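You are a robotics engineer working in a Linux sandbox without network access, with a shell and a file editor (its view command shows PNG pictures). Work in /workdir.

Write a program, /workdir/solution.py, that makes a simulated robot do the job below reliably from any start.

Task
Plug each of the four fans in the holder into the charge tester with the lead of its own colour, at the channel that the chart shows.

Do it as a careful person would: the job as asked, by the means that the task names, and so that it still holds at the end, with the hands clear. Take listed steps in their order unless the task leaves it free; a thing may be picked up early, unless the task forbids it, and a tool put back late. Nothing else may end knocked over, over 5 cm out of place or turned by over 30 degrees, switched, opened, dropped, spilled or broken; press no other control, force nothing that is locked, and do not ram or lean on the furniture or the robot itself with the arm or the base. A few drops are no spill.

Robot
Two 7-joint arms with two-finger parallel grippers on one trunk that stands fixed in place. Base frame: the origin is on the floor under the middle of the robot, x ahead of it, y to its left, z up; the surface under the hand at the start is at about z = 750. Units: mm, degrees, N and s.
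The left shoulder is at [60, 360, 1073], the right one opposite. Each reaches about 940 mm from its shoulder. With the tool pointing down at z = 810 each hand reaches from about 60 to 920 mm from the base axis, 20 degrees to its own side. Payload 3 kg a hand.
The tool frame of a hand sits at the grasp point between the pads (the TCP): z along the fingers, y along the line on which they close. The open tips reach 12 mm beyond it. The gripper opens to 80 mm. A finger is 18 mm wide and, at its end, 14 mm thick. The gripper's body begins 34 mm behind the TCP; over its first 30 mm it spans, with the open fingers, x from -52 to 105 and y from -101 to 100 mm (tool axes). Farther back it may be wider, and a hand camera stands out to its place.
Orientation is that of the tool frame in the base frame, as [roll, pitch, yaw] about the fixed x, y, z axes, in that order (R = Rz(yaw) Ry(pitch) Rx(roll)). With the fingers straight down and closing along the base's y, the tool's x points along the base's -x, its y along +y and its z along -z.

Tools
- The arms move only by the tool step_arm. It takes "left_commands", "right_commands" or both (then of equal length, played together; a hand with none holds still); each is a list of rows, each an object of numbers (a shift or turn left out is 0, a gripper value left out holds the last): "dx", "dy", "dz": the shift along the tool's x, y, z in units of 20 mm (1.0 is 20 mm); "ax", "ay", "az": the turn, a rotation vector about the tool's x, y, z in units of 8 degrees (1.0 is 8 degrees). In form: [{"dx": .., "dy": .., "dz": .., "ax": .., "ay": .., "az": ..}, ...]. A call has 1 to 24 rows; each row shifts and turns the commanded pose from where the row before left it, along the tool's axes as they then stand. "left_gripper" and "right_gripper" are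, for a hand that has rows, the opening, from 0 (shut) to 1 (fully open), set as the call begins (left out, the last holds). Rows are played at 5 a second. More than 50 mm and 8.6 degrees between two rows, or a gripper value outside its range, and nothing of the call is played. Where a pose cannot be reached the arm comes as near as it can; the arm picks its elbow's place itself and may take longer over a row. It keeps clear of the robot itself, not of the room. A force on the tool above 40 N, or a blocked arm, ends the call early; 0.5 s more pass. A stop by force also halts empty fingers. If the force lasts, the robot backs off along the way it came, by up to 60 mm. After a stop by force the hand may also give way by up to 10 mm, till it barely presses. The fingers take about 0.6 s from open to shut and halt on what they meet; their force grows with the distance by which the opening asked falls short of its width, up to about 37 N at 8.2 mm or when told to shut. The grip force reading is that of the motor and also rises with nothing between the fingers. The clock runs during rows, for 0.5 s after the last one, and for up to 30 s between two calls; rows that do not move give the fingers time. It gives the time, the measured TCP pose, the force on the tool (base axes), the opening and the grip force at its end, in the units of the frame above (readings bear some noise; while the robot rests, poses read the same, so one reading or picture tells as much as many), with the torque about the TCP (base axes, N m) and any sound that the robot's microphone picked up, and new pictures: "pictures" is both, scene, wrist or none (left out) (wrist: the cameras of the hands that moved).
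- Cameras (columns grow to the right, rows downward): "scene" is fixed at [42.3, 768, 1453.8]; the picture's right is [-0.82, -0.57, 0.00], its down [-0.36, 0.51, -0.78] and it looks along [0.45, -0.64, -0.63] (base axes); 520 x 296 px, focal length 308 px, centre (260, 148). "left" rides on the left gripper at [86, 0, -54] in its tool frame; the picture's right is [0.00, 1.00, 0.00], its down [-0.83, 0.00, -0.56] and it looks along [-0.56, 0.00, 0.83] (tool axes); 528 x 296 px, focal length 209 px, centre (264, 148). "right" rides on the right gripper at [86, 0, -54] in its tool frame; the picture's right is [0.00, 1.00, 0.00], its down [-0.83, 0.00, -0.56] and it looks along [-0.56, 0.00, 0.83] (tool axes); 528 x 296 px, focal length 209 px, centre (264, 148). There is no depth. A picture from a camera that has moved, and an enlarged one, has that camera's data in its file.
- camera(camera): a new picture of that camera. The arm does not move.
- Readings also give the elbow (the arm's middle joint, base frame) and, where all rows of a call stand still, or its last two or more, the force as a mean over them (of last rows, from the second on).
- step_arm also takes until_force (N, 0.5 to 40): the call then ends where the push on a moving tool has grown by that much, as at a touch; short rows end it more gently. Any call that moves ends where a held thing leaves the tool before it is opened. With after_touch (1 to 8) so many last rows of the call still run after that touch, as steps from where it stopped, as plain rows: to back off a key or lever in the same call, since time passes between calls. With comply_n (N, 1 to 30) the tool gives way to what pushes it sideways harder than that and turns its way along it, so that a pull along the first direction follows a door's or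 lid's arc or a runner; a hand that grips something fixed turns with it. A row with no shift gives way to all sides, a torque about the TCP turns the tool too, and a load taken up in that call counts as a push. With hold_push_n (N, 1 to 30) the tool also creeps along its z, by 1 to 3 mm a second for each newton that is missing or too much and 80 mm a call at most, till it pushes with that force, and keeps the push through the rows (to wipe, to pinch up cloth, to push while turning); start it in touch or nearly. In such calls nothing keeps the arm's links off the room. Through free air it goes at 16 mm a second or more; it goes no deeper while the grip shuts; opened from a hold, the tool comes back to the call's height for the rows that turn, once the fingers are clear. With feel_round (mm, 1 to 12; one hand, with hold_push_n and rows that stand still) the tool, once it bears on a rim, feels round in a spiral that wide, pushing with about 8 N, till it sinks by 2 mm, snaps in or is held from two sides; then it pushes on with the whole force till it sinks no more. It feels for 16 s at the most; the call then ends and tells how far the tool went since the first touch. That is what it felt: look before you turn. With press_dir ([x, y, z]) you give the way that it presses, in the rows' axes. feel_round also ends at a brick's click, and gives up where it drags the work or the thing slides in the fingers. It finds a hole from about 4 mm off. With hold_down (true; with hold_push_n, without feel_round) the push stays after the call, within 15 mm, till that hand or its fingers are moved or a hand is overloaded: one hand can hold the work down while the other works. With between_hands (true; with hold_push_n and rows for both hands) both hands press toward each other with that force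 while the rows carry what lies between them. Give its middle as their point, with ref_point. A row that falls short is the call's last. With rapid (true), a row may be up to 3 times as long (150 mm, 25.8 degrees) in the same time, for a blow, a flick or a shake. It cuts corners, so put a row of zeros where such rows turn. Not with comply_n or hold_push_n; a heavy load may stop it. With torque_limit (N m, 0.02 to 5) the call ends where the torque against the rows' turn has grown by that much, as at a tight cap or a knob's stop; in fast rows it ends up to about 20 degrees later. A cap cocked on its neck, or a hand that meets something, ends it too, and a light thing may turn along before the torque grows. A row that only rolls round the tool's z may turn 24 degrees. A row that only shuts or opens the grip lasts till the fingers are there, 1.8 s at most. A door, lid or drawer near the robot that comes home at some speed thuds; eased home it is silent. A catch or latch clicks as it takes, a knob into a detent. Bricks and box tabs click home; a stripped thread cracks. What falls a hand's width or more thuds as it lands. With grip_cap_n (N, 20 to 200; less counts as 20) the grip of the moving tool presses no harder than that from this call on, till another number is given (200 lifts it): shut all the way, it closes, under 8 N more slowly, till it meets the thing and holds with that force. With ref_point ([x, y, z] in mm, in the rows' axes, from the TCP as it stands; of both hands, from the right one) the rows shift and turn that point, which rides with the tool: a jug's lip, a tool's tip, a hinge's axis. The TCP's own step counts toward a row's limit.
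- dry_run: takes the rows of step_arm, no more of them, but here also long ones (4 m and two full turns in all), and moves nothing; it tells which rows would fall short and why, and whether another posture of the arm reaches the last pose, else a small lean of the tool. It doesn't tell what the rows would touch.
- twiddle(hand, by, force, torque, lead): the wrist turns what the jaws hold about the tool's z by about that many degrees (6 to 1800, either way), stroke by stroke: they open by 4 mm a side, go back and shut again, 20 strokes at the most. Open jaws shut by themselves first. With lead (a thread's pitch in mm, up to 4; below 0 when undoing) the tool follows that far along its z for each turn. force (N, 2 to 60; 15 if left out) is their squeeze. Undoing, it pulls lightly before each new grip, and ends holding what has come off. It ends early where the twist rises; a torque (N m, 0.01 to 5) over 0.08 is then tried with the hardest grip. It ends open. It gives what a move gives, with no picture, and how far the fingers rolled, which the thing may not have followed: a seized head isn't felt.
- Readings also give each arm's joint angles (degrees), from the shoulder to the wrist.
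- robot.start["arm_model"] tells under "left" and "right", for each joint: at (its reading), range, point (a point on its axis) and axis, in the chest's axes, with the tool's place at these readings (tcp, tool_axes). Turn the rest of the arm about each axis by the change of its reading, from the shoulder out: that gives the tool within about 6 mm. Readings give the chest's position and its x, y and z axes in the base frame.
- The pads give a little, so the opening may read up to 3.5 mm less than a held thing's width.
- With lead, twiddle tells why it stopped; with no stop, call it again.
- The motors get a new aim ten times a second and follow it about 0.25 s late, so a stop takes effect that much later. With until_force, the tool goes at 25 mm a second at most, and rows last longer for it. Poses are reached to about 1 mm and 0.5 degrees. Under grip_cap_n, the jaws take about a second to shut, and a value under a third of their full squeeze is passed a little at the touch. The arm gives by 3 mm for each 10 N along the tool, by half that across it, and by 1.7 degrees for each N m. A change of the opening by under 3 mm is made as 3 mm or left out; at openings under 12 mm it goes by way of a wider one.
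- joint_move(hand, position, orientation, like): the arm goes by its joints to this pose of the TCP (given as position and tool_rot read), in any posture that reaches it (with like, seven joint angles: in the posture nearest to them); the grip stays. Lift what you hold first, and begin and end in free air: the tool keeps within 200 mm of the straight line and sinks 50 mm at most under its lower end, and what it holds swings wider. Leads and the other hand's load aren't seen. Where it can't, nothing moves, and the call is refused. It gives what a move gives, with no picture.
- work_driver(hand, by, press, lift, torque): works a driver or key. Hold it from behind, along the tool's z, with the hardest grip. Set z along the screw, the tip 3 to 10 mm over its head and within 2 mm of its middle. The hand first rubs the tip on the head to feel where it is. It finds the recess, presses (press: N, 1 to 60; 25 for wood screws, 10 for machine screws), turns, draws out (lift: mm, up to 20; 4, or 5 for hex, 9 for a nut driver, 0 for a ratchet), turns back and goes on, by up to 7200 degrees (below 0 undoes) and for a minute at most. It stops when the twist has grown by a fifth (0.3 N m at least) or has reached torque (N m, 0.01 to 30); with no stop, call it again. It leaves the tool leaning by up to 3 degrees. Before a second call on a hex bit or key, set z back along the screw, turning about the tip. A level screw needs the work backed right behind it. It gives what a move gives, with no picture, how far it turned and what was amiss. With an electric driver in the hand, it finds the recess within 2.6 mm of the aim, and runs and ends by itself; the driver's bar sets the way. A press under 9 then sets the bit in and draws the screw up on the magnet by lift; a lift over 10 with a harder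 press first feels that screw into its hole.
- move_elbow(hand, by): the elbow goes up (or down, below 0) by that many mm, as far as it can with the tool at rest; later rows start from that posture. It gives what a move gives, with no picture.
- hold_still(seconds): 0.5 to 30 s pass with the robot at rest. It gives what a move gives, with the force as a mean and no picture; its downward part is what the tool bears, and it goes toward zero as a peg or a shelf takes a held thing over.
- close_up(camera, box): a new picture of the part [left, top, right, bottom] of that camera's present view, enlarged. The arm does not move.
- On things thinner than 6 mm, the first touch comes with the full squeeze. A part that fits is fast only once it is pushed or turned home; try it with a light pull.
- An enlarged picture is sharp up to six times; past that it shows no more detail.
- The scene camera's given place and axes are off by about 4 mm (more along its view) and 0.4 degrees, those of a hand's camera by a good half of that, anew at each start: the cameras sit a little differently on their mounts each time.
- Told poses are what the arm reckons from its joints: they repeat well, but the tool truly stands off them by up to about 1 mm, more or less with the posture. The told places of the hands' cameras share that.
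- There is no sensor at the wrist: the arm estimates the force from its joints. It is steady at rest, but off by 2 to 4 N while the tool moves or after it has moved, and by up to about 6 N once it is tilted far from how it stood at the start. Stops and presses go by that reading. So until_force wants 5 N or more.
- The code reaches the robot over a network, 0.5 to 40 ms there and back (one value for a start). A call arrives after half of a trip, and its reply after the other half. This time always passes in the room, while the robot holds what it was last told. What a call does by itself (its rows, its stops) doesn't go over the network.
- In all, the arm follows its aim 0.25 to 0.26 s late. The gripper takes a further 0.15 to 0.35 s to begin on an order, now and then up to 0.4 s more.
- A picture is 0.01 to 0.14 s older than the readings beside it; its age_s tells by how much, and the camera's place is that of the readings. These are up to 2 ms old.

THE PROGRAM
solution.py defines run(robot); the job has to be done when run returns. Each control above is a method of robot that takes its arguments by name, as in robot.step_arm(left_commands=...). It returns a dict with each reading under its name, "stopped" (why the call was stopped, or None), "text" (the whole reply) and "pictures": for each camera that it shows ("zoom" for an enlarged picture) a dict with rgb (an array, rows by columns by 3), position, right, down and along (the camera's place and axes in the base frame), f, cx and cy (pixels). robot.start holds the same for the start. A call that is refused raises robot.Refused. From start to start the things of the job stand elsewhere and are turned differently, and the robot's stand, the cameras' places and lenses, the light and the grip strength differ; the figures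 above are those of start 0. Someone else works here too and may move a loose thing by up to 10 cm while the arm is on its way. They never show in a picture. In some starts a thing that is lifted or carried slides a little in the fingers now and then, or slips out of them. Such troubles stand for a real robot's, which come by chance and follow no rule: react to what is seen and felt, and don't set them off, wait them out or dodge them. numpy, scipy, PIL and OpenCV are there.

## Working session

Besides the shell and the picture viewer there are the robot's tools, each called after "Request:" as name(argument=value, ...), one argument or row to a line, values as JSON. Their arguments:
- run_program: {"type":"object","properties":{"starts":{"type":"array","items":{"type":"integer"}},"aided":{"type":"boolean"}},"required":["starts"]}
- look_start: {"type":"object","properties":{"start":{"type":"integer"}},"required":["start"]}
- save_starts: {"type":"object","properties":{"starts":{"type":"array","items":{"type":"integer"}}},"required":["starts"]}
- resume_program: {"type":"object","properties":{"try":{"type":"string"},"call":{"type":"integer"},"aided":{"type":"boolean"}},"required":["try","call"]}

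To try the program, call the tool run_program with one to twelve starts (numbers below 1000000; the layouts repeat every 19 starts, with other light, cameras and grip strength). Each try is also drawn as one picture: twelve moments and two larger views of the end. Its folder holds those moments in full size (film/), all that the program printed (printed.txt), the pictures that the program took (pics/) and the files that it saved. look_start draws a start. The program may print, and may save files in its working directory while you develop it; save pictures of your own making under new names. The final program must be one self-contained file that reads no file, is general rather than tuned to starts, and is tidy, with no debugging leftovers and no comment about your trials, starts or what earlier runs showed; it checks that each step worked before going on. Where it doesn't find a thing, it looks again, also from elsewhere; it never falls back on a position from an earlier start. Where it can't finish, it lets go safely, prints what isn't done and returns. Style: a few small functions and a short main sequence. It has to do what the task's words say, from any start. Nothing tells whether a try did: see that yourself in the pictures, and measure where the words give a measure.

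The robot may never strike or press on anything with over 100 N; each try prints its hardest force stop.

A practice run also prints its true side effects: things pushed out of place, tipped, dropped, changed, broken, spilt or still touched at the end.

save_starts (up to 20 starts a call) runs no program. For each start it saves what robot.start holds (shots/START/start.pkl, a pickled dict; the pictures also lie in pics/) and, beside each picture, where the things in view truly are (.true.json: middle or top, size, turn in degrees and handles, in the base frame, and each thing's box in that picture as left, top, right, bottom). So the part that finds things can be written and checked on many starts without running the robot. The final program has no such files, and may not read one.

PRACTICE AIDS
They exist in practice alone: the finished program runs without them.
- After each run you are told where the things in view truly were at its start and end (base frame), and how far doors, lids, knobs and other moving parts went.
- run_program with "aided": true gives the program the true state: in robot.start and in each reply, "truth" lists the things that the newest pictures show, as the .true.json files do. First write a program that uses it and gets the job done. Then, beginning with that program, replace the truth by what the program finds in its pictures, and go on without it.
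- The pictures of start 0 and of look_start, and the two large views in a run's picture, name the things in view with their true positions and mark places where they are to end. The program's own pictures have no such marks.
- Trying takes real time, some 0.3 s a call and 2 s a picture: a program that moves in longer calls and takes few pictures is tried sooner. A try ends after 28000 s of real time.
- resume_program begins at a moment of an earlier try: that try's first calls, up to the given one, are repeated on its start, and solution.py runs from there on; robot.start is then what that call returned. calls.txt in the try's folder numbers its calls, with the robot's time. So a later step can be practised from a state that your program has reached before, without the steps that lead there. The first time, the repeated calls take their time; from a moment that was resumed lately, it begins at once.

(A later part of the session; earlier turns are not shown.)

```bash
cd /workdir && wc -l main.py && sed -n 1,420p main.py
```

```text
1106 main.py
"""Plug each fan into the charge tester with the lead of its own colour, at the charted channel.

The left hand puts the small plugs into the fans, the right hand the wide plugs into the tester.
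A plug is taken from the table by its sides and felt into its socket. One that the hand can't take
that way is first pinched by its ends and laid on a free spot.

Units are mm and degrees. A pose is [x, y, z, yaw, tilt]: at yaw 0 the fingers close along y with
the camera behind them, and a positive tilt points them away from the camera.
"""
from dataclasses import dataclass, field, replace
from functools import lru_cache, partial
from itertools import permutations, product

import cv2
import numpy as np
from scipy.spatial.transform import Rotation

TABLE = 750.0
SOCKET_HEIGHT = 46.5
LEAD_SPAN = 480.0
HOVER = 60.0
RIM = 24
UP = np.array([0, 0, 1.0, 0, 0])

# Brightness, redness and blueness of each colour, as log ratios to the bare table.
TONES = {'white': (0.28, 0.05, 0.02), 'pink': (0.16, 0.47, 0.11),
         'purple': (-0.11, 0.66, 0.73), 'black': (-0.42, 0.05, 0.04)}
DIGITS = {1: '...##. .####. ...##. ...##. ...##. ...##. ...##.',
          2: '.####. ##..## ....## ...##. .##... ##.... ######',
          3: '.####. ##..## ....## ..###. ....## ##..## .####.',
          4: '..###. .####. .#.##. ##.##. ###### ...##. ...##.'}


@dataclass(frozen=True)
class Kind:
    """The measures of one kind of plug and of the station with the four sockets for it."""
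    name: str
    length: float
    width: float
    height: float
    tip: tuple        # length and width of the metal tip
    tilt: float       # lean of the hand that keeps it off the station
    port: tuple       # half width and half height of the dark patch that marks a socket
    pitch: float      # from socket to socket
    blocks: tuple     # the station's parts: how far behind the sockets they begin, half width, height

    def on_edge(self):
        return replace(self, width=self.height, height=self.width)


SMALL = Kind('small', 24, 11.5, 7.5, (6.5, 8.3), 0, (4.6, 1.6), 76, ((-3, 136, 63), (9, 168, 50)))
WIDE = Kind('wide', 28, 16, 9, (9, 12), 6, (13.5, 8.5), 54, ((-3, 122, 89),))


@dataclass
class Place:
    """A point with a heading: the middle of a plug's body, the mouth of a socket."""
    point: np.ndarray
    heading: float

    def at(self, ahead=0.0, left=0.0, up=0.0):
        ahead, left, up = np.broadcast_arrays(ahead, left, up)
        return self.point + np.stack([ahead, left, up], -1) @ turned(self.heading).T

    def offsets(self, points):
        """How far ahead and to the left of this place some points are."""
        return np.moveaxis((points - self.point) @ turned(self.heading), -1, 0)[:2]


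@dataclass(eq=False)
class End:
    """One end of a lead and the socket that it belongs in."""
    colour: str
    kind: Kind
    socket: Place
    far_socket: Place
    plugged: bool = False
    tries: int = 0    # to plug it in
    moves: int = 0    # to lay it elsewhere
    misses: list = field(default_factory=list)    # grasps that didn't get it
    decoys: list = field(default_factory=list)    # places where something else looked like it

    @property
    def inward(self):
        """The shift of a pose by 1 mm into the socket."""
        return np.r_[turned(self.socket.heading)[:, 0], 0, 0]

    def unwound(self, heading):
        """A heading of the plug, counted from the way that it points when the lead lies straight."""
        straight = bearing(self.socket.point - self.far_socket.point)
        return round(straight + wrapped(heading - straight))


@dataclass
class Grasp:
    """A way to hold a plug: by its sides or pinched by its ends, the hand turned against it."""
    pinch: bool
    turn: float
    tilt: float


class Stuck(Exception):
    """The job can't go on."""


# ---------------------------------------------------------------- geometry

def turned(angle):
    """The rotation about the vertical."""
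    cos, sin = np.cos(np.radians(angle)), np.sin(np.radians(angle))
    return np.array([[cos, -sin, 0], [sin, cos, 0], [0, 0, 1]])


def wrapped(angle):
    return (angle + 180) % 360 - 180


def bearing(way):
    return np.degrees(np.arctan2(way[1], way[0]))


def ramp(value, low, high):
    return np.clip((value - low) / (high - low), 0, 1)


def tool_axes(pose):
    cos, sin = np.cos(np.radians(pose[4])), np.sin(np.radians(pose[4]))
    return turned(pose[3]) @ np.array([[-cos, 0, sin], [0, 1, 0], [-sin, 0, -cos]])


def pose_at(place, ahead, up, tilt, left=0.0):
    """A pose near a place, facing the way it heads."""
    return np.r_[place.at(ahead, left, up), place.heading, tilt]


def grid(middle, half_x, half_y, step):
    """Level points round a middle; rows run along x and columns along y."""
    x, y = np.meshgrid(np.arange(-half_x, half_x + step / 2, step),
                       np.arange(-half_y, half_y + step / 2, step), indexing='ij')
    return middle + np.stack([x, y, 0 * x], -1)


def distance_to_lines(point, start, ends):
    """How far a point is from the stretches between a start and each of some ends."""
    ways = ends - start
    share = np.clip(ways @ (point - start) / (np.square(ways).sum(-1) + 1), 0, 1)
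    return np.linalg.norm(start + share[:, None] * ways - point, axis=-1)


def peak(score):
    return np.unravel_index(np.argmax(score), score.shape)


# ---------------------------------------------------------------- the hands

class Hand:
    """One arm with its gripper and camera."""

    def __init__(self, robot, side, sounds):
        self.robot, self.side, self.sounds = robot, side, sounds
        self.outward = 1 if side == 'left' else -1
        self.shoulder = np.array([60, 360 * self.outward, 1073.0])
        self.mount = np.array([85.6, 0, -53.7])
        self.pose = np.zeros(5)
        self.read(robot.start)

    def listen(self, reply):
        self.sounds.update(sound for sound in ('snap', 'pop') if sound in reply.get('text', '').partition('heard:')[2])
        return reply

    def read(self, reply):
        self.reply = self.listen(reply)
        self.width = reply[self.side + '_grip_width']
        self.axes = Rotation.from_euler('xyz', reply[self.side + '_tool_rot'], degrees=True).as_matrix()
        yaw = np.degrees(np.arctan2(-self.axes[0, 1], self.axes[1, 1]))
        tilt = np.degrees(np.arctan2(-self.axes[2, 0], -self.axes[2, 2]))
        self.pose = np.r_[reply[self.side + '_position'], self.pose[3] + wrapped(yaw - self.pose[3]), tilt]

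    def play(self, rows, opening=None, **options):
        """Plays rows; false if they were stopped."""
        if opening is not None:
            options[self.side + '_gripper'] = opening / 80
        for first in range(0, len(rows), 20):
            self.read(self.robot.step_arm(**{self.side + '_commands': rows[first:first + 20]}, **options))
            if self.reply['stopped']:
                return False
        return True

    def rows(self, poses):
        """The rows that lead from here through some poses."""
        rows, point, axes = [], self.pose[:3], self.axes
        for pose in poses:
            shift = axes.T @ (pose[:3] - point) / 20
            point, before, axes = pose[:3], axes, tool_axes(pose)
            turn = Rotation.from_matrix(before.T @ axes).as_rotvec(degrees=True) / 8
            rows.append(dict(zip(('dx', 'dy', 'dz', 'ax', 'ay', 'az'), map(float, [*shift, *turn]))))
        return rows

    def move(self, goal, step=45.0, **options):
        """Goes straight to a pose and settles there; false if it didn't get there."""
        way = goal - self.pose
        count = int(max(np.linalg.norm(way[:3]) / step, np.linalg.norm(way[3:]) / 8)) + 1
        askew = Rotation.from_matrix(self.axes.T @ tool_axes(self.pose)).magnitude() > np.radians(0.5)
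        rows = self.rows(np.linspace(self.pose, goal, count + 1)[0 if askew else 1:])
        if askew:
            rows[:1] = [{key: value / 5 for key, value in rows[0].items()}] * 5
        return self.play(rows + [{}] * 2, **options) and np.abs(goal - self.pose).max() < 6

    def can_follow(self, poses):
        """Whether the arm, as it stands, can go straight from one pose to the next."""
        path = [pose for start, goal in zip([self.pose] + poses, poses) for pose in np.linspace(start, goal, 4)[1:]]
        return 'every row is in reach' in self.robot.dry_run(**{self.side + '_commands': self.rows(path)})['text']

    def align(self, goal, **options):
        """Goes to a pose and takes out what it was missed by."""
        return self.move(goal, **options) and (np.abs(goal - self.pose).max() < 0.4 or self.move(goal))

    def swing(self, goal, lean=1):
        """Takes the empty hand to a high pose in a fresh posture. With the elbow leaning in, the wrist has most play."""
        if self.pose[2] < TABLE + 110:
            self.move(np.r_[self.pose[:2], TABLE + 120, self.pose[3:]])
        angles = Rotation.from_matrix(tool_axes(goal)).as_euler('xyz', degrees=True)
        posture = [-72 * lean, -30, 80 * lean, 130, 28 * lean, 87, 0]
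        try:
            self.read(self.robot.joint_move(hand=self.side, position=goal[:3].tolist(), orientation=angles.tolist(),
                                            like=posture))
            self.pose[3] = wrapped(self.pose[3])
        except self.robot.Refused:
            self.move(goal)

    def grip(self, opening):
        self.play([{}] * 7, opening)
        return self.width

    def reaches(self, pose):
        """Whether the arm gets to a pose with ease, without folding up or stretching out."""
        axis = tool_axes(pose)[:, 2]
        way = pose[:3] - 207 * axis - self.shoulder
        return 222 < np.hypot(way @ axis, np.linalg.norm(np.cross(way, axis)) - 88) < 700

    def look(self, box=None):
        """A picture of the whole view or of a part of it, from the calibrated place of the camera."""
        if box is None:
            picture = self.listen(self.robot.camera(camera=self.side))['pictures'][self.side]
        else:
            picture = self.listen(self.robot.close_up(camera=self.side, box=[int(v) for v in box]))['pictures']['zoom']
        return dict(picture, position=self.pose[:3] + self.axes @ self.mount, rgb=picture['rgb'].astype(np.float32))

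    def look_at(self, point, zoom):
        x, y, z = self.axes.T @ (point - self.pose[:3]) - self.mount
        depth = 0.827 * z - 0.562 * x
        middle = np.array([264, 148]) + 209 * np.array([y, -0.827 * x - 0.562 * z]) / depth
        half = np.array([264, 148]) / zoom
        middle = np.clip(middle, half, np.array([528, 296]) - half)
        return self.look([*(middle - half), *(middle + half)])

    def calibrate(self):
        """Finds where the camera sits from where it sees the dark pads of the shut fingers."""
        self.grip(0)
        picture = self.look([198, 196, 330, 270])
        y, z = np.arange(-16, 16, 0.05), np.arange(6, -14, -0.05)
        face = np.stack(np.broadcast_arrays(9.0, y, z[:, None]), -1)
        grey = sample(picture, self.pose[:3] + face @ self.axes.T).mean(-1)
        across, middle = grey[:120].mean(0), len(y) // 2
        level = (across[middle] + np.percentile(across, 85)) / 2
        left, right = middle - np.argmax(across[middle::-1] > level), middle + np.argmax(across[middle:] > level)
        step = np.argmax(grey[:, np.r_[left + 10:left + 20, right - 20:right - 10]].mean(1) > level)
        seen = np.array([9, (y[left] + y[right]) / 2, z[step]])
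        mount = np.array([9, 0, -4.85]) - (seen - self.mount) * 16.6 / max(y[right] - y[left], 1)
        if np.linalg.norm(mount - self.mount) < 12:
            self.mount = mount

    def stow(self):
        """Takes the hand up and out of the other one's way."""
        self.swing(np.array([480, 480 * self.outward, 1100, 0, 0]), lean=0)


# ---------------------------------------------------------------- pictures

def project(picture, points):
    way = points - picture['position']
    scale = picture['f'] / np.maximum(way @ picture['along'], 1)
    return picture['cx'] + scale * (way @ picture['right']) - 0.5, picture['cy'] + scale * (way @ picture['down']) - 0.5


def sample(picture, points):
    """The colours in which a picture shows a two-dimensional array of points."""
    u, v = project(picture, points)
    return cv2.remap(picture['rgb'], u.astype(np.float32), v.astype(np.float32), cv2.INTER_LINEAR,
                     borderMode=cv2.BORDER_REPLICATE)


def shows(picture, points):
    u, v = project(picture, points)
    rows, columns = picture['rgb'].shape[:2]
    return (u >= 0) & (u <= columns - 1) & (v >= 0) & (v <= rows - 1)


def middling(rgb):
    return np.median(rgb.reshape(-1, 3), 0)


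def tone(rgb, reference):
    red, green, blue = np.moveaxis(np.log((rgb + 4) / (reference + 4)), -1, 0)
    return np.stack([(red + green + blue) / 6, red - green, blue - green], -1)


def strengths(tones):
    """For each colour, how strongly (about 1 in full) each of some tones is of that colour."""
    known = np.array(list(TONES.values()))
    sizes = np.linalg.norm(known, axis=1)
    parts = tones @ (known.T / sizes)
    kept = (parts >= parts.max(-1, keepdims=True)) & (parts > 0.8 * np.linalg.norm(tones, axis=-1, keepdims=True))
    return dict(zip(TONES, np.moveaxis(kept * parts / sizes, -1, 0).astype(np.float32)))


def name_colours(tones, colours):
    """The order of some colours that fits some tones best."""
    return min(permutations(colours), key=lambda order: np.square(tones - [TONES[c] for c in order]).sum())


def unclipped(rgb, table):
    """Gives overexposed pink its red back. White would be far brighter than the table in green, too."""
    green = rgb[..., 1] / (table[..., 1] + 1)
    pink = (rgb[..., 0] > 250) & (rgb[..., 1] < 245) & (green < 1.33)
    return np.dstack([np.maximum(rgb[..., 0], pink * 1.55 * green * table[..., 0]), rgb[..., 1:]])


def table_tones(rgb, shown, blur):
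    """The tones of a top view against the bare table nearby, which takes out light and shade."""
    def smooth(image):
        small = cv2.resize(image, None, fx=0.25, fy=0.25, interpolation=cv2.INTER_AREA)
        return cv2.resize(cv2.GaussianBlur(small, (0, 0), blur / 4), image.shape[1::-1])

    rows, columns = (slice(size // 4, 3 * size // 4) for size in shown.shape)
    table = middling(rgb[rows, columns])
    grey = shown & (np.linalg.norm(tone(rgb, table)[..., 1:], axis=-1) < 0.11)
    for limit in (0.4, 0.3, 0.15):
        bare = grey & (np.linalg.norm(tone(rgb, table) * (2, 3, 3), axis=-1) < limit)
        total = smooth(np.dstack([rgb * bare[..., None], bare]).astype(np.float32))
        table = (total[..., :3] + 0.01 * table) / (total[..., 3:] + 0.01)
    return tone(unclipped(rgb, table), table)


def opened(mask, rows, columns):
    return cv2.morphologyEx(mask.astype(np.uint8), cv2.MORPH_OPEN, np.ones((rows, columns), np.uint8))


def grown(mask, size):
    return cv2.dilate(mask.astype(np.uint8), np.ones((size, size), np.uint8)) > 0


def match(image, pattern):
    return cv2.matchTemplate(image, pattern, cv2.TM_CCORR)


def blobs(mask):
    """The connected parts of a mask, the largest first."""
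    _, labels, stats, _ = cv2.connectedComponentsWithStats(mask.astype(np.uint8))
    return [labels == 1 + i for i in np.argsort(-stats[1:, cv2.CC_STAT_AREA])[:12]]


class TopView:
    """A level patch of the scene as seen in pictures from one place; later pictures count first."""

    def __init__(self, pictures, middle, half_x, half_y, step):
        self.points, self.step, self.camera = grid(middle, half_x, half_y, step), step, pictures[0]['position']
        tones = np.zeros(self.points.shape)
        self.shown = np.zeros(self.points.shape[:2], bool)
        for picture in pictures:
            shown = shows(picture, self.points)
            if shown.any():
                tones[shown] = table_tones(sample(picture, self.points), shown, 14 / step)[shown]
                self.shown |= shown
        self.strengths = strengths(tones)
        sheen = cv2.getStructuringElement(cv2.MORPH_ELLIPSE, (round(5 / step) * 2 + 1,) * 2)
        self.strengths['black'] = (self.strengths['black'] + cv2.morphologyEx(self.strengths['black'], cv2.MORPH_CLOSE, sheen)) / 2
        self.shares = {colour: ramp(image, 0.33, 0.68) for colour, image in self.strengths.items()}
        thick = np.ones((round(7 / step),) * 2, np.uint8)
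        self.cables = {colour: cv2.morphologyEx(share, cv2.MORPH_TOPHAT, thick) for colour, share in self.shares.items()}
        self.covered = np.linalg.norm(tones, axis=-1) > 0.13
        self.slopes = np.gradient(cv2.GaussianBlur(tones * (3, 1, 1), (0, 0), 0.7), step, axis=(0, 1))

    def value(self, image, points):
        """What an image of this view holds at some points."""
        row, column = np.moveaxis((np.atleast_2d(points) - self.points[0, 0])[..., :2] / self.step, -1, 0)
        return cv2.remap(image.astype(np.float32), np.atleast_2d(column).astype(np.float32),
                         np.atleast_2d(row).astype(np.float32), cv2.INTER_LINEAR)

    def others(self, colour):
        """How surely a lead of another colour lies at each point."""
        return sum(share for name, share in self.shares.items() if name != colour)

    def cables_over(self, colour):
        """Where a thin cable of another colour may hide this one."""
        return sum(cable for name, cable in self.cables.items() if name != colour)


# ---------------------------------------------------------------- the stations and the chart

def spot_station(hand, kind):
    """Roughly the middle of the front of the blue tester, or of the fans, or None."""
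    points = grid(np.array([650, hand.pose[1], TABLE + kind.blocks[0][2]]), 330, 400, 2)
    picture = hand.look()
    tones = tone(sample(picture, points), middling(picture['rgb']))
    if kind is WIDE:
        masks = [(tones[..., 1] < -0.2) & (tones[..., 2] > 0.2)]
    else:
        masks = [(strengths(tones)[colour] > 0.45) & (tones[..., 1] < 0.85) for colour in ('pink', 'purple')]
    fronts = []
    for mask in masks:
        found = blobs(opened(mask & shows(picture, points), 12, 12))
        if not found:
            return None
        inside = points[found[0]]
        fronts.append(inside[inside[:, 0] < inside[:, 0].min() + 30].mean(0))
    return np.r_[np.mean(fronts, 0)[:2], TABLE + SOCKET_HEIGHT]


def socket_score(picture, points, heading, kind, gap):
```

```bash
cd /workdir && sed -n 420,800p main.py
```

```text
def socket_score(picture, points, heading, kind, gap):
    """How much darker the inside of a socket's outline would be than its outside, at each point."""
    def level(left, up):
        offsets = Place(np.zeros(3), heading).at(0, left, up)
        return np.mean([np.log(sample(picture, points + offset)[..., 2] + 4) for offset in offsets], 0)

    (width, height), along = kind.port, np.linspace(-0.8, 0.8, 5)
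    steps = []
    for sign in (-1, 1):
        steps.append(level(sign * (width + gap), height * along) - level(sign * (width - gap), height * along))
        steps.append(level(width * along, sign * (height + gap)) - level(width * along, sign * (height - gap)))
    return (np.mean(steps, 0) + np.min(steps, 0)) / 2


def find_row(picture, middle, kind):
    """The four evenly spaced sockets near a point, from left to right."""
    points = grid(middle, 80, 220, 1)
    score = cv2.dilate(np.maximum(socket_score(picture, points, 0, kind, 1.4), 0), np.ones((3, 3)))
    lefts, best = kind.pitch * np.array([1.5, 0.5, -0.5, -1.5]), None
    for heading in np.arange(-30, 31):
        shifts = np.round(Place(np.zeros(3), heading).at(0, lefts)[:, :2]).astype(int)
        total = sum(np.sqrt(np.roll(score, -shift, (0, 1))) for shift in shifts)
        if best is None or total.max() > best[0]:
            best = total.max(), Place(points[peak(total)], heading)
    return [Place(point, best[1].heading) for point in best[1].at(0, lefts)]


def measure_socket(hand, socket, kind):
    """Puts a socket's place right by a close look at it; false if it isn't there."""
    hand.align(pose_at(socket, -30, 60, 0))
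    points = grid(socket.point, 8, 8, 0.2)
    score = socket_score(hand.look_at(socket.point, 4), points, socket.heading, kind, 0.5)
    if score.max() > 0.15:
        socket.point = points[score > 0.9 * score.max()].mean(0)
    return score.max() > 0.15


def find_sockets(hand, kind):
    """The sockets of a station from left to right, and the tones of what is above them."""
    for x, y in ((480, 0), (560, 0), (480, 200), (480, -200), (420, 0)):
        hand.move(np.array([x, y + 115 + 215 * hand.outward, 1200, 0, 0]), opening=80)
        middle = spot_station(hand, kind)
        if middle is None:
            continue
        hand.swing(np.r_[middle + (-45, 0, 105), 0, 10])
        picture = hand.look_at(middle, 1.3)
        sockets = find_row(picture, middle, kind)
        if all(measure_socket(hand, socket, kind) for socket in sockets):
            across = sockets[0].point - sockets[-1].point
            for socket in sockets:
                socket.heading = np.degrees(np.arctan2(-across[0], across[1]))
            table = middling(sample(picture, grid(np.r_[middle[0] - 60, middle[1], TABLE], 30, 100, 2)))
            tops = [middling(sample(picture, grid(socket.at(15, 0, 16), 6, 8, 1))) for socket in sockets]
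            return sockets, tone(np.array(tops), table)
    raise Stuck(f'the sockets for the {kind.name} plugs were not found')


def digit_scores(ink):
    """How like each digit the last character in a patch of ink is."""
    glyphs = [glyph for glyph in blobs(ink) if glyph.any(1).sum() > 0.4 * len(ink) and glyph.sum() > 3 * len(ink) / 2]
    if len(glyphs) < 2:
        return None
    rows, columns = np.nonzero(max(glyphs, key=lambda glyph: np.nonzero(glyph)[1].mean()))
    half, middle = 0.26 * np.ptp(rows), (columns.min() + columns.max()) / 2
    patch = ink[rows.min():rows.max() + 1, max(round(middle - half), 0):round(middle + half) + 1]
    seen = cv2.resize(patch.astype(np.float32), (6, 7), interpolation=cv2.INTER_AREA).ravel()
    return {digit: np.corrcoef(seen, [c == '#' for c in art.replace(' ', '')])[0, 1] for digit, art in DIGITS.items()}


def read_chart(picture):
    """The channel of each colour: the number at the end of its bar. White gets the one left over."""
    rgb = cv2.resize(picture['rgb'][::-1, ::-1], None, fx=2, fy=2)
    paper = cv2.morphologyEx(rgb, cv2.MORPH_CLOSE, np.ones((35, 35), np.uint8))
    darkness = 1 - rgb[..., 1] / (paper[..., 1] + 1)
    bars = [bar for bar in blobs(opened(darkness > 0.22, 5, 60)) if bar.any(0).sum() > max(160, 6 * bar.any(1).sum())]
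    bars = [bar for bar in bars if paper[bar].mean() > 0.8 * np.percentile(paper, 80)][:3]
    if len(bars) < 3:
        return None
    tones = np.array([tone(middling(rgb[bar]), middling(paper[bar])) for bar in bars]) + TONES['white']
    colours = name_colours(tones, ('pink', 'purple', 'black')) + ('white',)
    length, scores = min(bar.any(0).sum() for bar in bars), []
    for bar in bars:
        right = np.nonzero(bar.any(0))[0].max()
        row = np.nonzero(bar[:, right - 20:])[0].mean()
        patch = darkness[max(int(row - 0.16 * length), 0):int(row + 0.06 * length), right + 4:right + int(0.42 * length)]
        scores.append(digit_scores(patch > 0.55 * patch.max()) if patch.size else None)
    if None in scores:
        return None
    channels = max(permutations(DIGITS), key=lambda order: sum(score[d] for score, d in zip(scores, order)))
    if all(score[d] == max(score.values()) > 0.4 for score, d in zip(scores, channels)):
        return dict(zip(colours, channels))


def find_chart(hand, socket):
    """Looks for the chart behind the tester until it reads clearly."""
    for left, up, zoom in ((-20, 290, 1.6), (40, 320, 1.4), (-120, 320, 1.4), (160, 320, 1.4), (0, 380, 1.2)):
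        hand.move(pose_at(socket, 20, up, 30, left))
        channels = read_chart(hand.look_at(socket.at(305, left, 95), zoom))
        if channels:
            return channels
    raise Stuck('the chart could not be read')


# ---------------------------------------------------------------- plugs on the table

@lru_cache(maxsize=None)
def plug_pattern(kind, heading, lean, step):
    """Weights that sum a colour's share to about 1 on a plug of it and to little anywhere else."""
    points = grid(np.zeros(3), RIM, RIM, step)
    levels = [Place(up * np.r_[lean, 0], heading).offsets(points) for up in (-1, 0, 1)]

    def outside(back, front, width):
        return np.min([np.maximum(np.maximum(back - ahead, ahead - front), abs(left) - width / 2)
                       for ahead, left in levels], 0)

    half = kind.length / 2
    body = outside(-half, half, kind.width)
    inside = ramp(body, 0, -1)
    band = ramp(body, 0, 1) * ramp(body, 4, 3) * (outside(-40, 0, 7) > 0) * (outside(0, 40, kind.tip[1]) > 0.5)
    return (inside / inside.sum() - band / band.sum()).astype(np.float32)


def body_scores(view, colour, kind, points, headings, lean=(0, 0)):
    """How well a plug's body fits at each heading and each point of a grid, but for the grid's rim.

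    Dark colours are tried at several levels, since sheen can make a plug as light as the shadow beside it.
    """
    strength, hidden = view.value(view.strengths[colour], points), view.value(view.cables_over(colour), points)
    levels = (0.24, 0.36, 0.55) if colour in ('black', 'purple') else (0.45,)
    levels = [ramp(strength, 0.8 * level, 1.25 * level) for level in levels]
    scores = []
    for heading in headings:
        pattern = plug_pattern(kind, heading, lean, round(points[1, 0, 0] - points[0, 0, 0], 1))
        seen = np.max([match(level, pattern) for level in levels], 0)
        scores.append(seen * (1 + np.minimum(match(hidden, np.maximum(pattern, 0)), 0.3)))
    return np.array(scores)


@lru_cache(maxsize=None)
def outline_patterns(kind, heading, lean, step):
    """Weights along the edges of a plug's top and tip: those that run across it, and those that run along it."""
    def line(across, along, length):
        return ramp(abs(across), 1, 0.2) * (abs(along) < length / 2)

    points, half, (tip, tip_width) = grid(np.zeros(3), RIM, RIM, step), kind.length / 2, kind.tip
    ahead, left = Place(np.zeros(3), heading).offsets(points)
    tip_ahead, tip_left = Place(-0.8 * np.r_[lean, 0], heading).offsets(points)
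    ends = line(ahead - half, left, kind.width - 2) + line(tip_ahead - half - tip, tip_left, tip_width)
    sides = (line(abs(left) - kind.width / 2, ahead, kind.length)
             + line(abs(tip_left) - tip_width / 2, tip_ahead - half - tip / 2, tip))
    return [(pattern / pattern.sum()).astype(np.float32) for pattern in (ends, sides)]


def outline_scores(view, kind, points, headings, lean):
    """How well a plug's outline lies on sharp edges, which soft shadows and sheen don't have."""
    tops = points + 1.3 * np.r_[lean, 0]
    slopes, scores = np.stack([view.value(slope, tops) for slope in view.slopes], -1), []
    for heading in headings:
        edges = ramp(np.linalg.norm(slopes @ turned(heading)[:2, :2], axis=-2), 0.02, 0.1).astype(np.float32)
        patterns = outline_patterns(kind, heading, lean, view.step)
        scores.append(np.mean([match(edges[..., i], patterns[i]) for i in (0, 1)], 0))
    return np.array(scores)


def cable_score(view, colour, kind, plug):
    """Near 1 where a cable leaves at the back of a plug and none goes on from its tip."""
    radius, angle = np.mgrid[4:24:2, -0.7:0.7:0.04]
    along, across = kind.length / 2 + radius * np.cos(angle), radius * np.sin(angle)
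    behind, ahead = (ramp(view.value(view.strengths[colour], plug.at(way, across)).max(1), 0.2, 0.55).mean()
                     for way in (-along, along + kind.tip[0]))
    return behind - ahead


def fit_plug(view, colour, kind, plug, turns, reach):
    """The score and place of the plug that fits a view best, near a guess."""
    near = np.r_[plug.point[:2], view.points[0, 0, 2]]
    lean = tuple(np.round((kind.height / 2 - 1) * (near - view.camera)[:2] / (view.camera - near)[2]))
    headings = plug.heading + turns
    points = grid(near, RIM + reach, RIM + reach, view.step)
    scores = (0.35 * body_scores(view, colour, kind, points, headings, lean)
              + 0.5 * outline_scores(view, kind, points, headings, lean))
    best, row, column = peak(scores)
    plug = Place(grid(near, reach, reach, view.step)[row, column], headings[best])
    return scores.max() + 0.15 * cable_score(view, colour, kind, plug), plug


def fit_either_way(view, end, plug, turns, reach):
    """The best fit of an end's plug, lying flat or, as is less likely, standing on its edge."""
    flat, upright = (fit_plug(view, end.colour, kind, plug, turns, reach) for kind in (end.kind, end.kind.on_edge()))
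    return flat if flat[0] > upright[0] - 0.1 else (upright[0] - 0.1, upright[1])


def plug_guesses(view, end, allowed):
    """The few places in the allowed part of a view that look most like the plug of an end."""
    headings, points = np.arange(0, 180, 15), view.points[::2, ::2]
    scores = body_scores(view, end.colour, end.kind, points, headings)
    points = points[RIM // 2:-RIM // 2, RIM // 2:-RIM // 2]
    best, guesses = scores.max(0) * view.value(allowed, points), []
    for row, column in np.argwhere((best > 0.35) & (best == cv2.dilate(best, np.ones((9, 9))))):
        for turn in (0, 180):
            guess = Place(points[row, column], end.unwound(headings[scores[:, row, column].argmax()] + turn))
            if all(np.linalg.norm(guess.point - decoy) > 12 for decoy in end.decoys):
                guesses.append((0.7 * best[row, column] + 0.3 * cable_score(view, end.colour, end.kind, guess), guess))
    return [guess for score, guess in sorted(guesses, key=lambda guess: -guess[0])[:4] if score > 0.35]


def find_plug(view, end, allowed, ends):
    """Where the plug of an end lies, or None. The lead's other plug, while loose, fits the other kind better."""
    other = next(other for other in ends if other.socket is end.far_socket)
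    fits, turns = [], np.arange(-12, 13, 4)
    for guess in plug_guesses(view, end, allowed):
        score, plug = fit_either_way(view, end, guess, turns, 9)
        if not other.plugged:
            score -= 3 * max(fit_plug(view, end.colour, other.kind, guess, turns, 9)[0] - score - 0.08, 0)
        fits.append((score - 0.25 * ramp(np.linalg.norm(plug.point - end.far_socket.point), 280, 160), plug))
    score, plug = max(fits, key=lambda fit: fit[0], default=(0, None))
    return plug if score > 0.62 else None


def cable_places(view, colour, allowed):
    """Places all along the fairly straight stretches of a cable, each with the way that it runs there."""
    cable = cv2.GaussianBlur(view.cables[colour], (0, 0), 1.5)
    x, y = np.gradient(cable)
    cos, sin, total = (cv2.GaussianBlur(image, (0, 0), 6) for image in (x * x - y * y, 2 * x * y, x * x + y * y))
    found = allowed & (cable > 0.55) & (np.hypot(cos, sin) > 0.75 * total)
    headings = np.degrees(np.arctan2(sin, cos)) / 2 + 90
    return [Place(point, heading) for point, heading in zip(view.points[found][::13], headings[found][::13])]


# ---------------------------------------------------------------- choosing a grasp

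def opening_for(kind, grasp):
    return kind.length + kind.tip[0] + 12 if grasp.pinch else kind.width + 8


def standing(tips, yaw, tilt):
    """The pose at which the fingertips stand on the table at a point."""
    pose = np.array([0, 0, 0, yaw, tilt], float)
    axes = tool_axes(pose)
    pose[:3] = np.r_[tips[:2], TABLE + 9 * abs(axes[2, 0])] - 12 * axes[:, 2]
    return pose


def grasp_pose(plug, kind, grasp):
    """The pose at which the fingertips stand on the table beside a plug."""
    yaw = plug.heading + grasp.turn
    if not grasp.pinch:
        return standing(plug.at(-0.07 * kind.length), yaw, grasp.tilt)
    middle = Place(plug.at(kind.tip[0] / 2), yaw)
    return standing(middle.at(np.sign(grasp.tilt) * (4 - abs(grasp.tilt) / 7.5)), yaw, grasp.tilt)


def home_pose(end, grasp):
    """The pose at which a plug that was taken from the table is right in its socket."""
    home = Place(end.socket.at(-end.kind.length / 2), end.socket.heading)
    return grasp_pose(home, end.kind, grasp) + (SOCKET_HEIGHT - end.kind.height / 2) * UP


@lru_cache(maxsize=None)
def underside(opening):
    """Points on the underside of the hand, in the tool's axes."""
    def sheet(x, y, z):
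        return [(a, b, z) for a in np.linspace(*x, 5) for b in np.linspace(*y, int(np.ptp(y) / 8) + 2)]

    half = opening / 2
    fingers = [sheet((-9, 9), (side * half, side * (half + thick)), z)
               for side in (-1, 1) for thick, z in ((14, 12), (16, -6), (21, -15), (26, -25))]
    body = sheet((-18, 18), (-100, 100), -35) + sheet((-30, 30), (-100, 100), -70)
    wrist = [sheet((-54, -18), (-17, 17), z) for z in range(-45, -120, -10)]
    camera = sheet((18, 100), (-45, 45), -49)
    return np.array(sum(fingers + wrist, body + camera))


def station_front(ends, kind):
    sockets = [end.socket for end in ends if end.kind is kind]
    return Place(np.mean([socket.point for socket in sockets], 0), sockets[0].heading)


class Room:
    """A survey of the table before one station: what lies on it and how high things stand."""

    def __init__(self, hand, ends, kind, left=0.0):
        self.hand, self.ends = hand, ends
        front, left = station_front(ends, kind), left + 50 * hand.outward
        hand.swing(pose_at(front, -80, 205, -28, left))
        hand.align(pose_at(front, -80, 205, -28, left), opening=0)
        pictures = [hand.look(), hand.look([104, 30, 424, 210])]
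        self.view = TopView(pictures, np.r_[front.at(-130, left)[:2], TABLE + 4], 220, 340, 1)
        self.heights = np.zeros(self.view.shown.shape)
        for kind in (SMALL, WIDE):
            for back, half, height in kind.blocks:
                self.raise_box(self.heights, station_front(ends, kind), back, 180, half, height)
        fans, tester = (station_front(ends, kind) for kind in (SMALL, WIDE))
        between = Place((fans.point + tester.point) / 2, fans.heading)
        self.raise_box(self.heights, between, 0, 180, np.linalg.norm(fans.point - between.point), 20)
        self.add_bulky_things()

    def raise_box(self, heights, place, back, front, half, height):
        ahead, left = place.offsets(self.view.points)
        np.maximum(heights, height * ((ahead > back) & (ahead < front) & (abs(left) < half)), out=heights)

    def add_bulky_things(self):
        """Finds the table's outline, and counts whatever is broad and stands on it as in the way."""
        unlike = self.view.covered | ~self.view.shown
        broad = sum((part for part in blobs(opened(unlike, 23, 23)) if part.sum() > 2500), np.zeros_like(unlike))
        beyond = cv2.morphologyEx(broad.astype(np.uint8), cv2.MORPH_CLOSE, np.ones((1, 241), np.uint8))
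        bare, outline = opened(~unlike & (beyond == 0), 5, 5), np.zeros_like(beyond)
        for part in blobs(grown(bare, 13))[:1]:
            cv2.fillConvexPoly(outline, cv2.convexHull(cv2.findNonZero(bare * part)), 1)
        upright = cv2.dilate(outline, np.ones((121, 1), np.uint8), anchor=(0, 120)) > 0
        bulky = opened(broad & self.view.shown & upright & ~grown(self.heights > 0, 41), 23, 23)
        self.table = upright & (self.heights == 0) & ~grown(bulky, 25)
        self.heights = np.maximum(self.heights, 70.0 * bulky)

    def with_plugs(self, more):
        """The heights of things when some more ends are in their sockets."""
        heights = self.heights.copy()
        for end in [end for end in self.ends if end.plugged] + more:
            self.raise_box(heights, end.socket, -end.kind.length - 20, 0, end.kind.width / 2 + 4, SOCKET_HEIGHT + 5)
        return heights.astype(np.float32)

    def admits(self, pose, opening, heights):
        """Whether the hand can come down to a pose."""
        points = pose[:3] + underside(opening) @ tool_axes(pose).T
        below = self.view.value(heights, points)[0]
        body = underside(opening)[:, 2] < -30
        return not np.any(((below > 0) | body) & (points[:, 2] < TABLE + below + 2))

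    def clutter(self, place, colour, opening):
        """How much of other leads lies between the fingers or where they come down, in square cm."""
        points = place.at(*np.mgrid[-10:10, -opening / 2 - 12:opening / 2 + 12])
        return self.view.value(self.view.others(colour), points).sum() / 100

    def grasps(self, plug, end, heights, pinch):
        """The grasps of one sort for which there is room round a plug, the handiest first."""
        if pinch:
            ways = product((-90, 90, -270, 270), (0, -8, 8, -16, 16), (-15, 15, -25, 25, -35, -45))
        else:
            ways = ((turn, 0, -tilt if turn else tilt) for turn in (0, -180, 180) for tilt in (end.kind.tilt, 15, 25))
        found = []
        for turn, skew, tilt in ways:
            grasp = Grasp(pinch, turn + skew, tilt)
            pose = grasp_pose(plug, end.kind, grasp)
            handy = abs(pose[3]) <= 100 if pinch else -200 < self.hand.outward * pose[3] < 150
            if handy and self.admits(pose, opening_for(end.kind, grasp), heights):
                cost = abs(tilt) + 2 * abs(skew) + 40 * (abs(turn) == 180) + 25 * end.misses.count(grasp)
                found.append((cost + 100 * (not self.hand.reaches(pose + HOVER * UP)), grasp))
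        return [grasp for _, grasp in sorted(found, key=lambda item: item[0])]

    def grasp_for(self, plug, end, pinch):
        """The handiest grasp of one sort that the arm can carry out, or None."""
        for grasp in self.grasps(plug, end, self.with_plugs([]), pinch)[:12]:
            pose = grasp_pose(plug, end.kind, grasp)
            onward = [] if pinch else [pose + 40 * UP, home_pose(end, grasp)]
            if self.hand.can_follow([pose + HOVER * UP, pose] + onward):
                return grasp
        return None

    def cable_grasp(self, end, near):
        """A pose and an opening at which the fingers can take the cable of an end close to a point, or None."""
        heights, found = self.with_plugs([]), []
        for place in cable_places(self.view, end.colour, self.table):
            distance = np.linalg.norm((place.point - near)[:2])
            if not 32 < distance < 260 or np.linalg.norm(place.point - end.far_socket.point) < 130:
                continue
            distance += 100 * sum(np.linalg.norm(place.point - decoy) < 25 for decoy in end.decoys)
            for skew, tilt in product((0, -30, 30, -60, 60), (0, 15, 25, -20)):
                yaw, opening = (place.heading + skew + 90) % 180 - 90, 20 + 0.65 * abs(skew)
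                pose = standing(place.point, yaw, tilt)
                if self.hand.reaches(pose + HOVER * UP) and self.admits(pose, opening, heights):
                    clutter = self.clutter(Place(place.point, yaw), end.colour, opening)
                    found.append((distance + abs(skew) + abs(tilt) + 150 * clutter, pose, opening))
        for _, pose, opening in sorted(found, key=lambda item: item[0])[:12]:
            if self.hand.can_follow([pose + HOVER * UP, pose]):
                return pose, opening
        return None

    def overlap(self, points, earlier, margin):
        """How far some points are inside the stretch that the lead of an end will cover once it is in."""
        return np.maximum(margin - self.hand.outward * earlier.socket.offsets(points)[1], 0)
```

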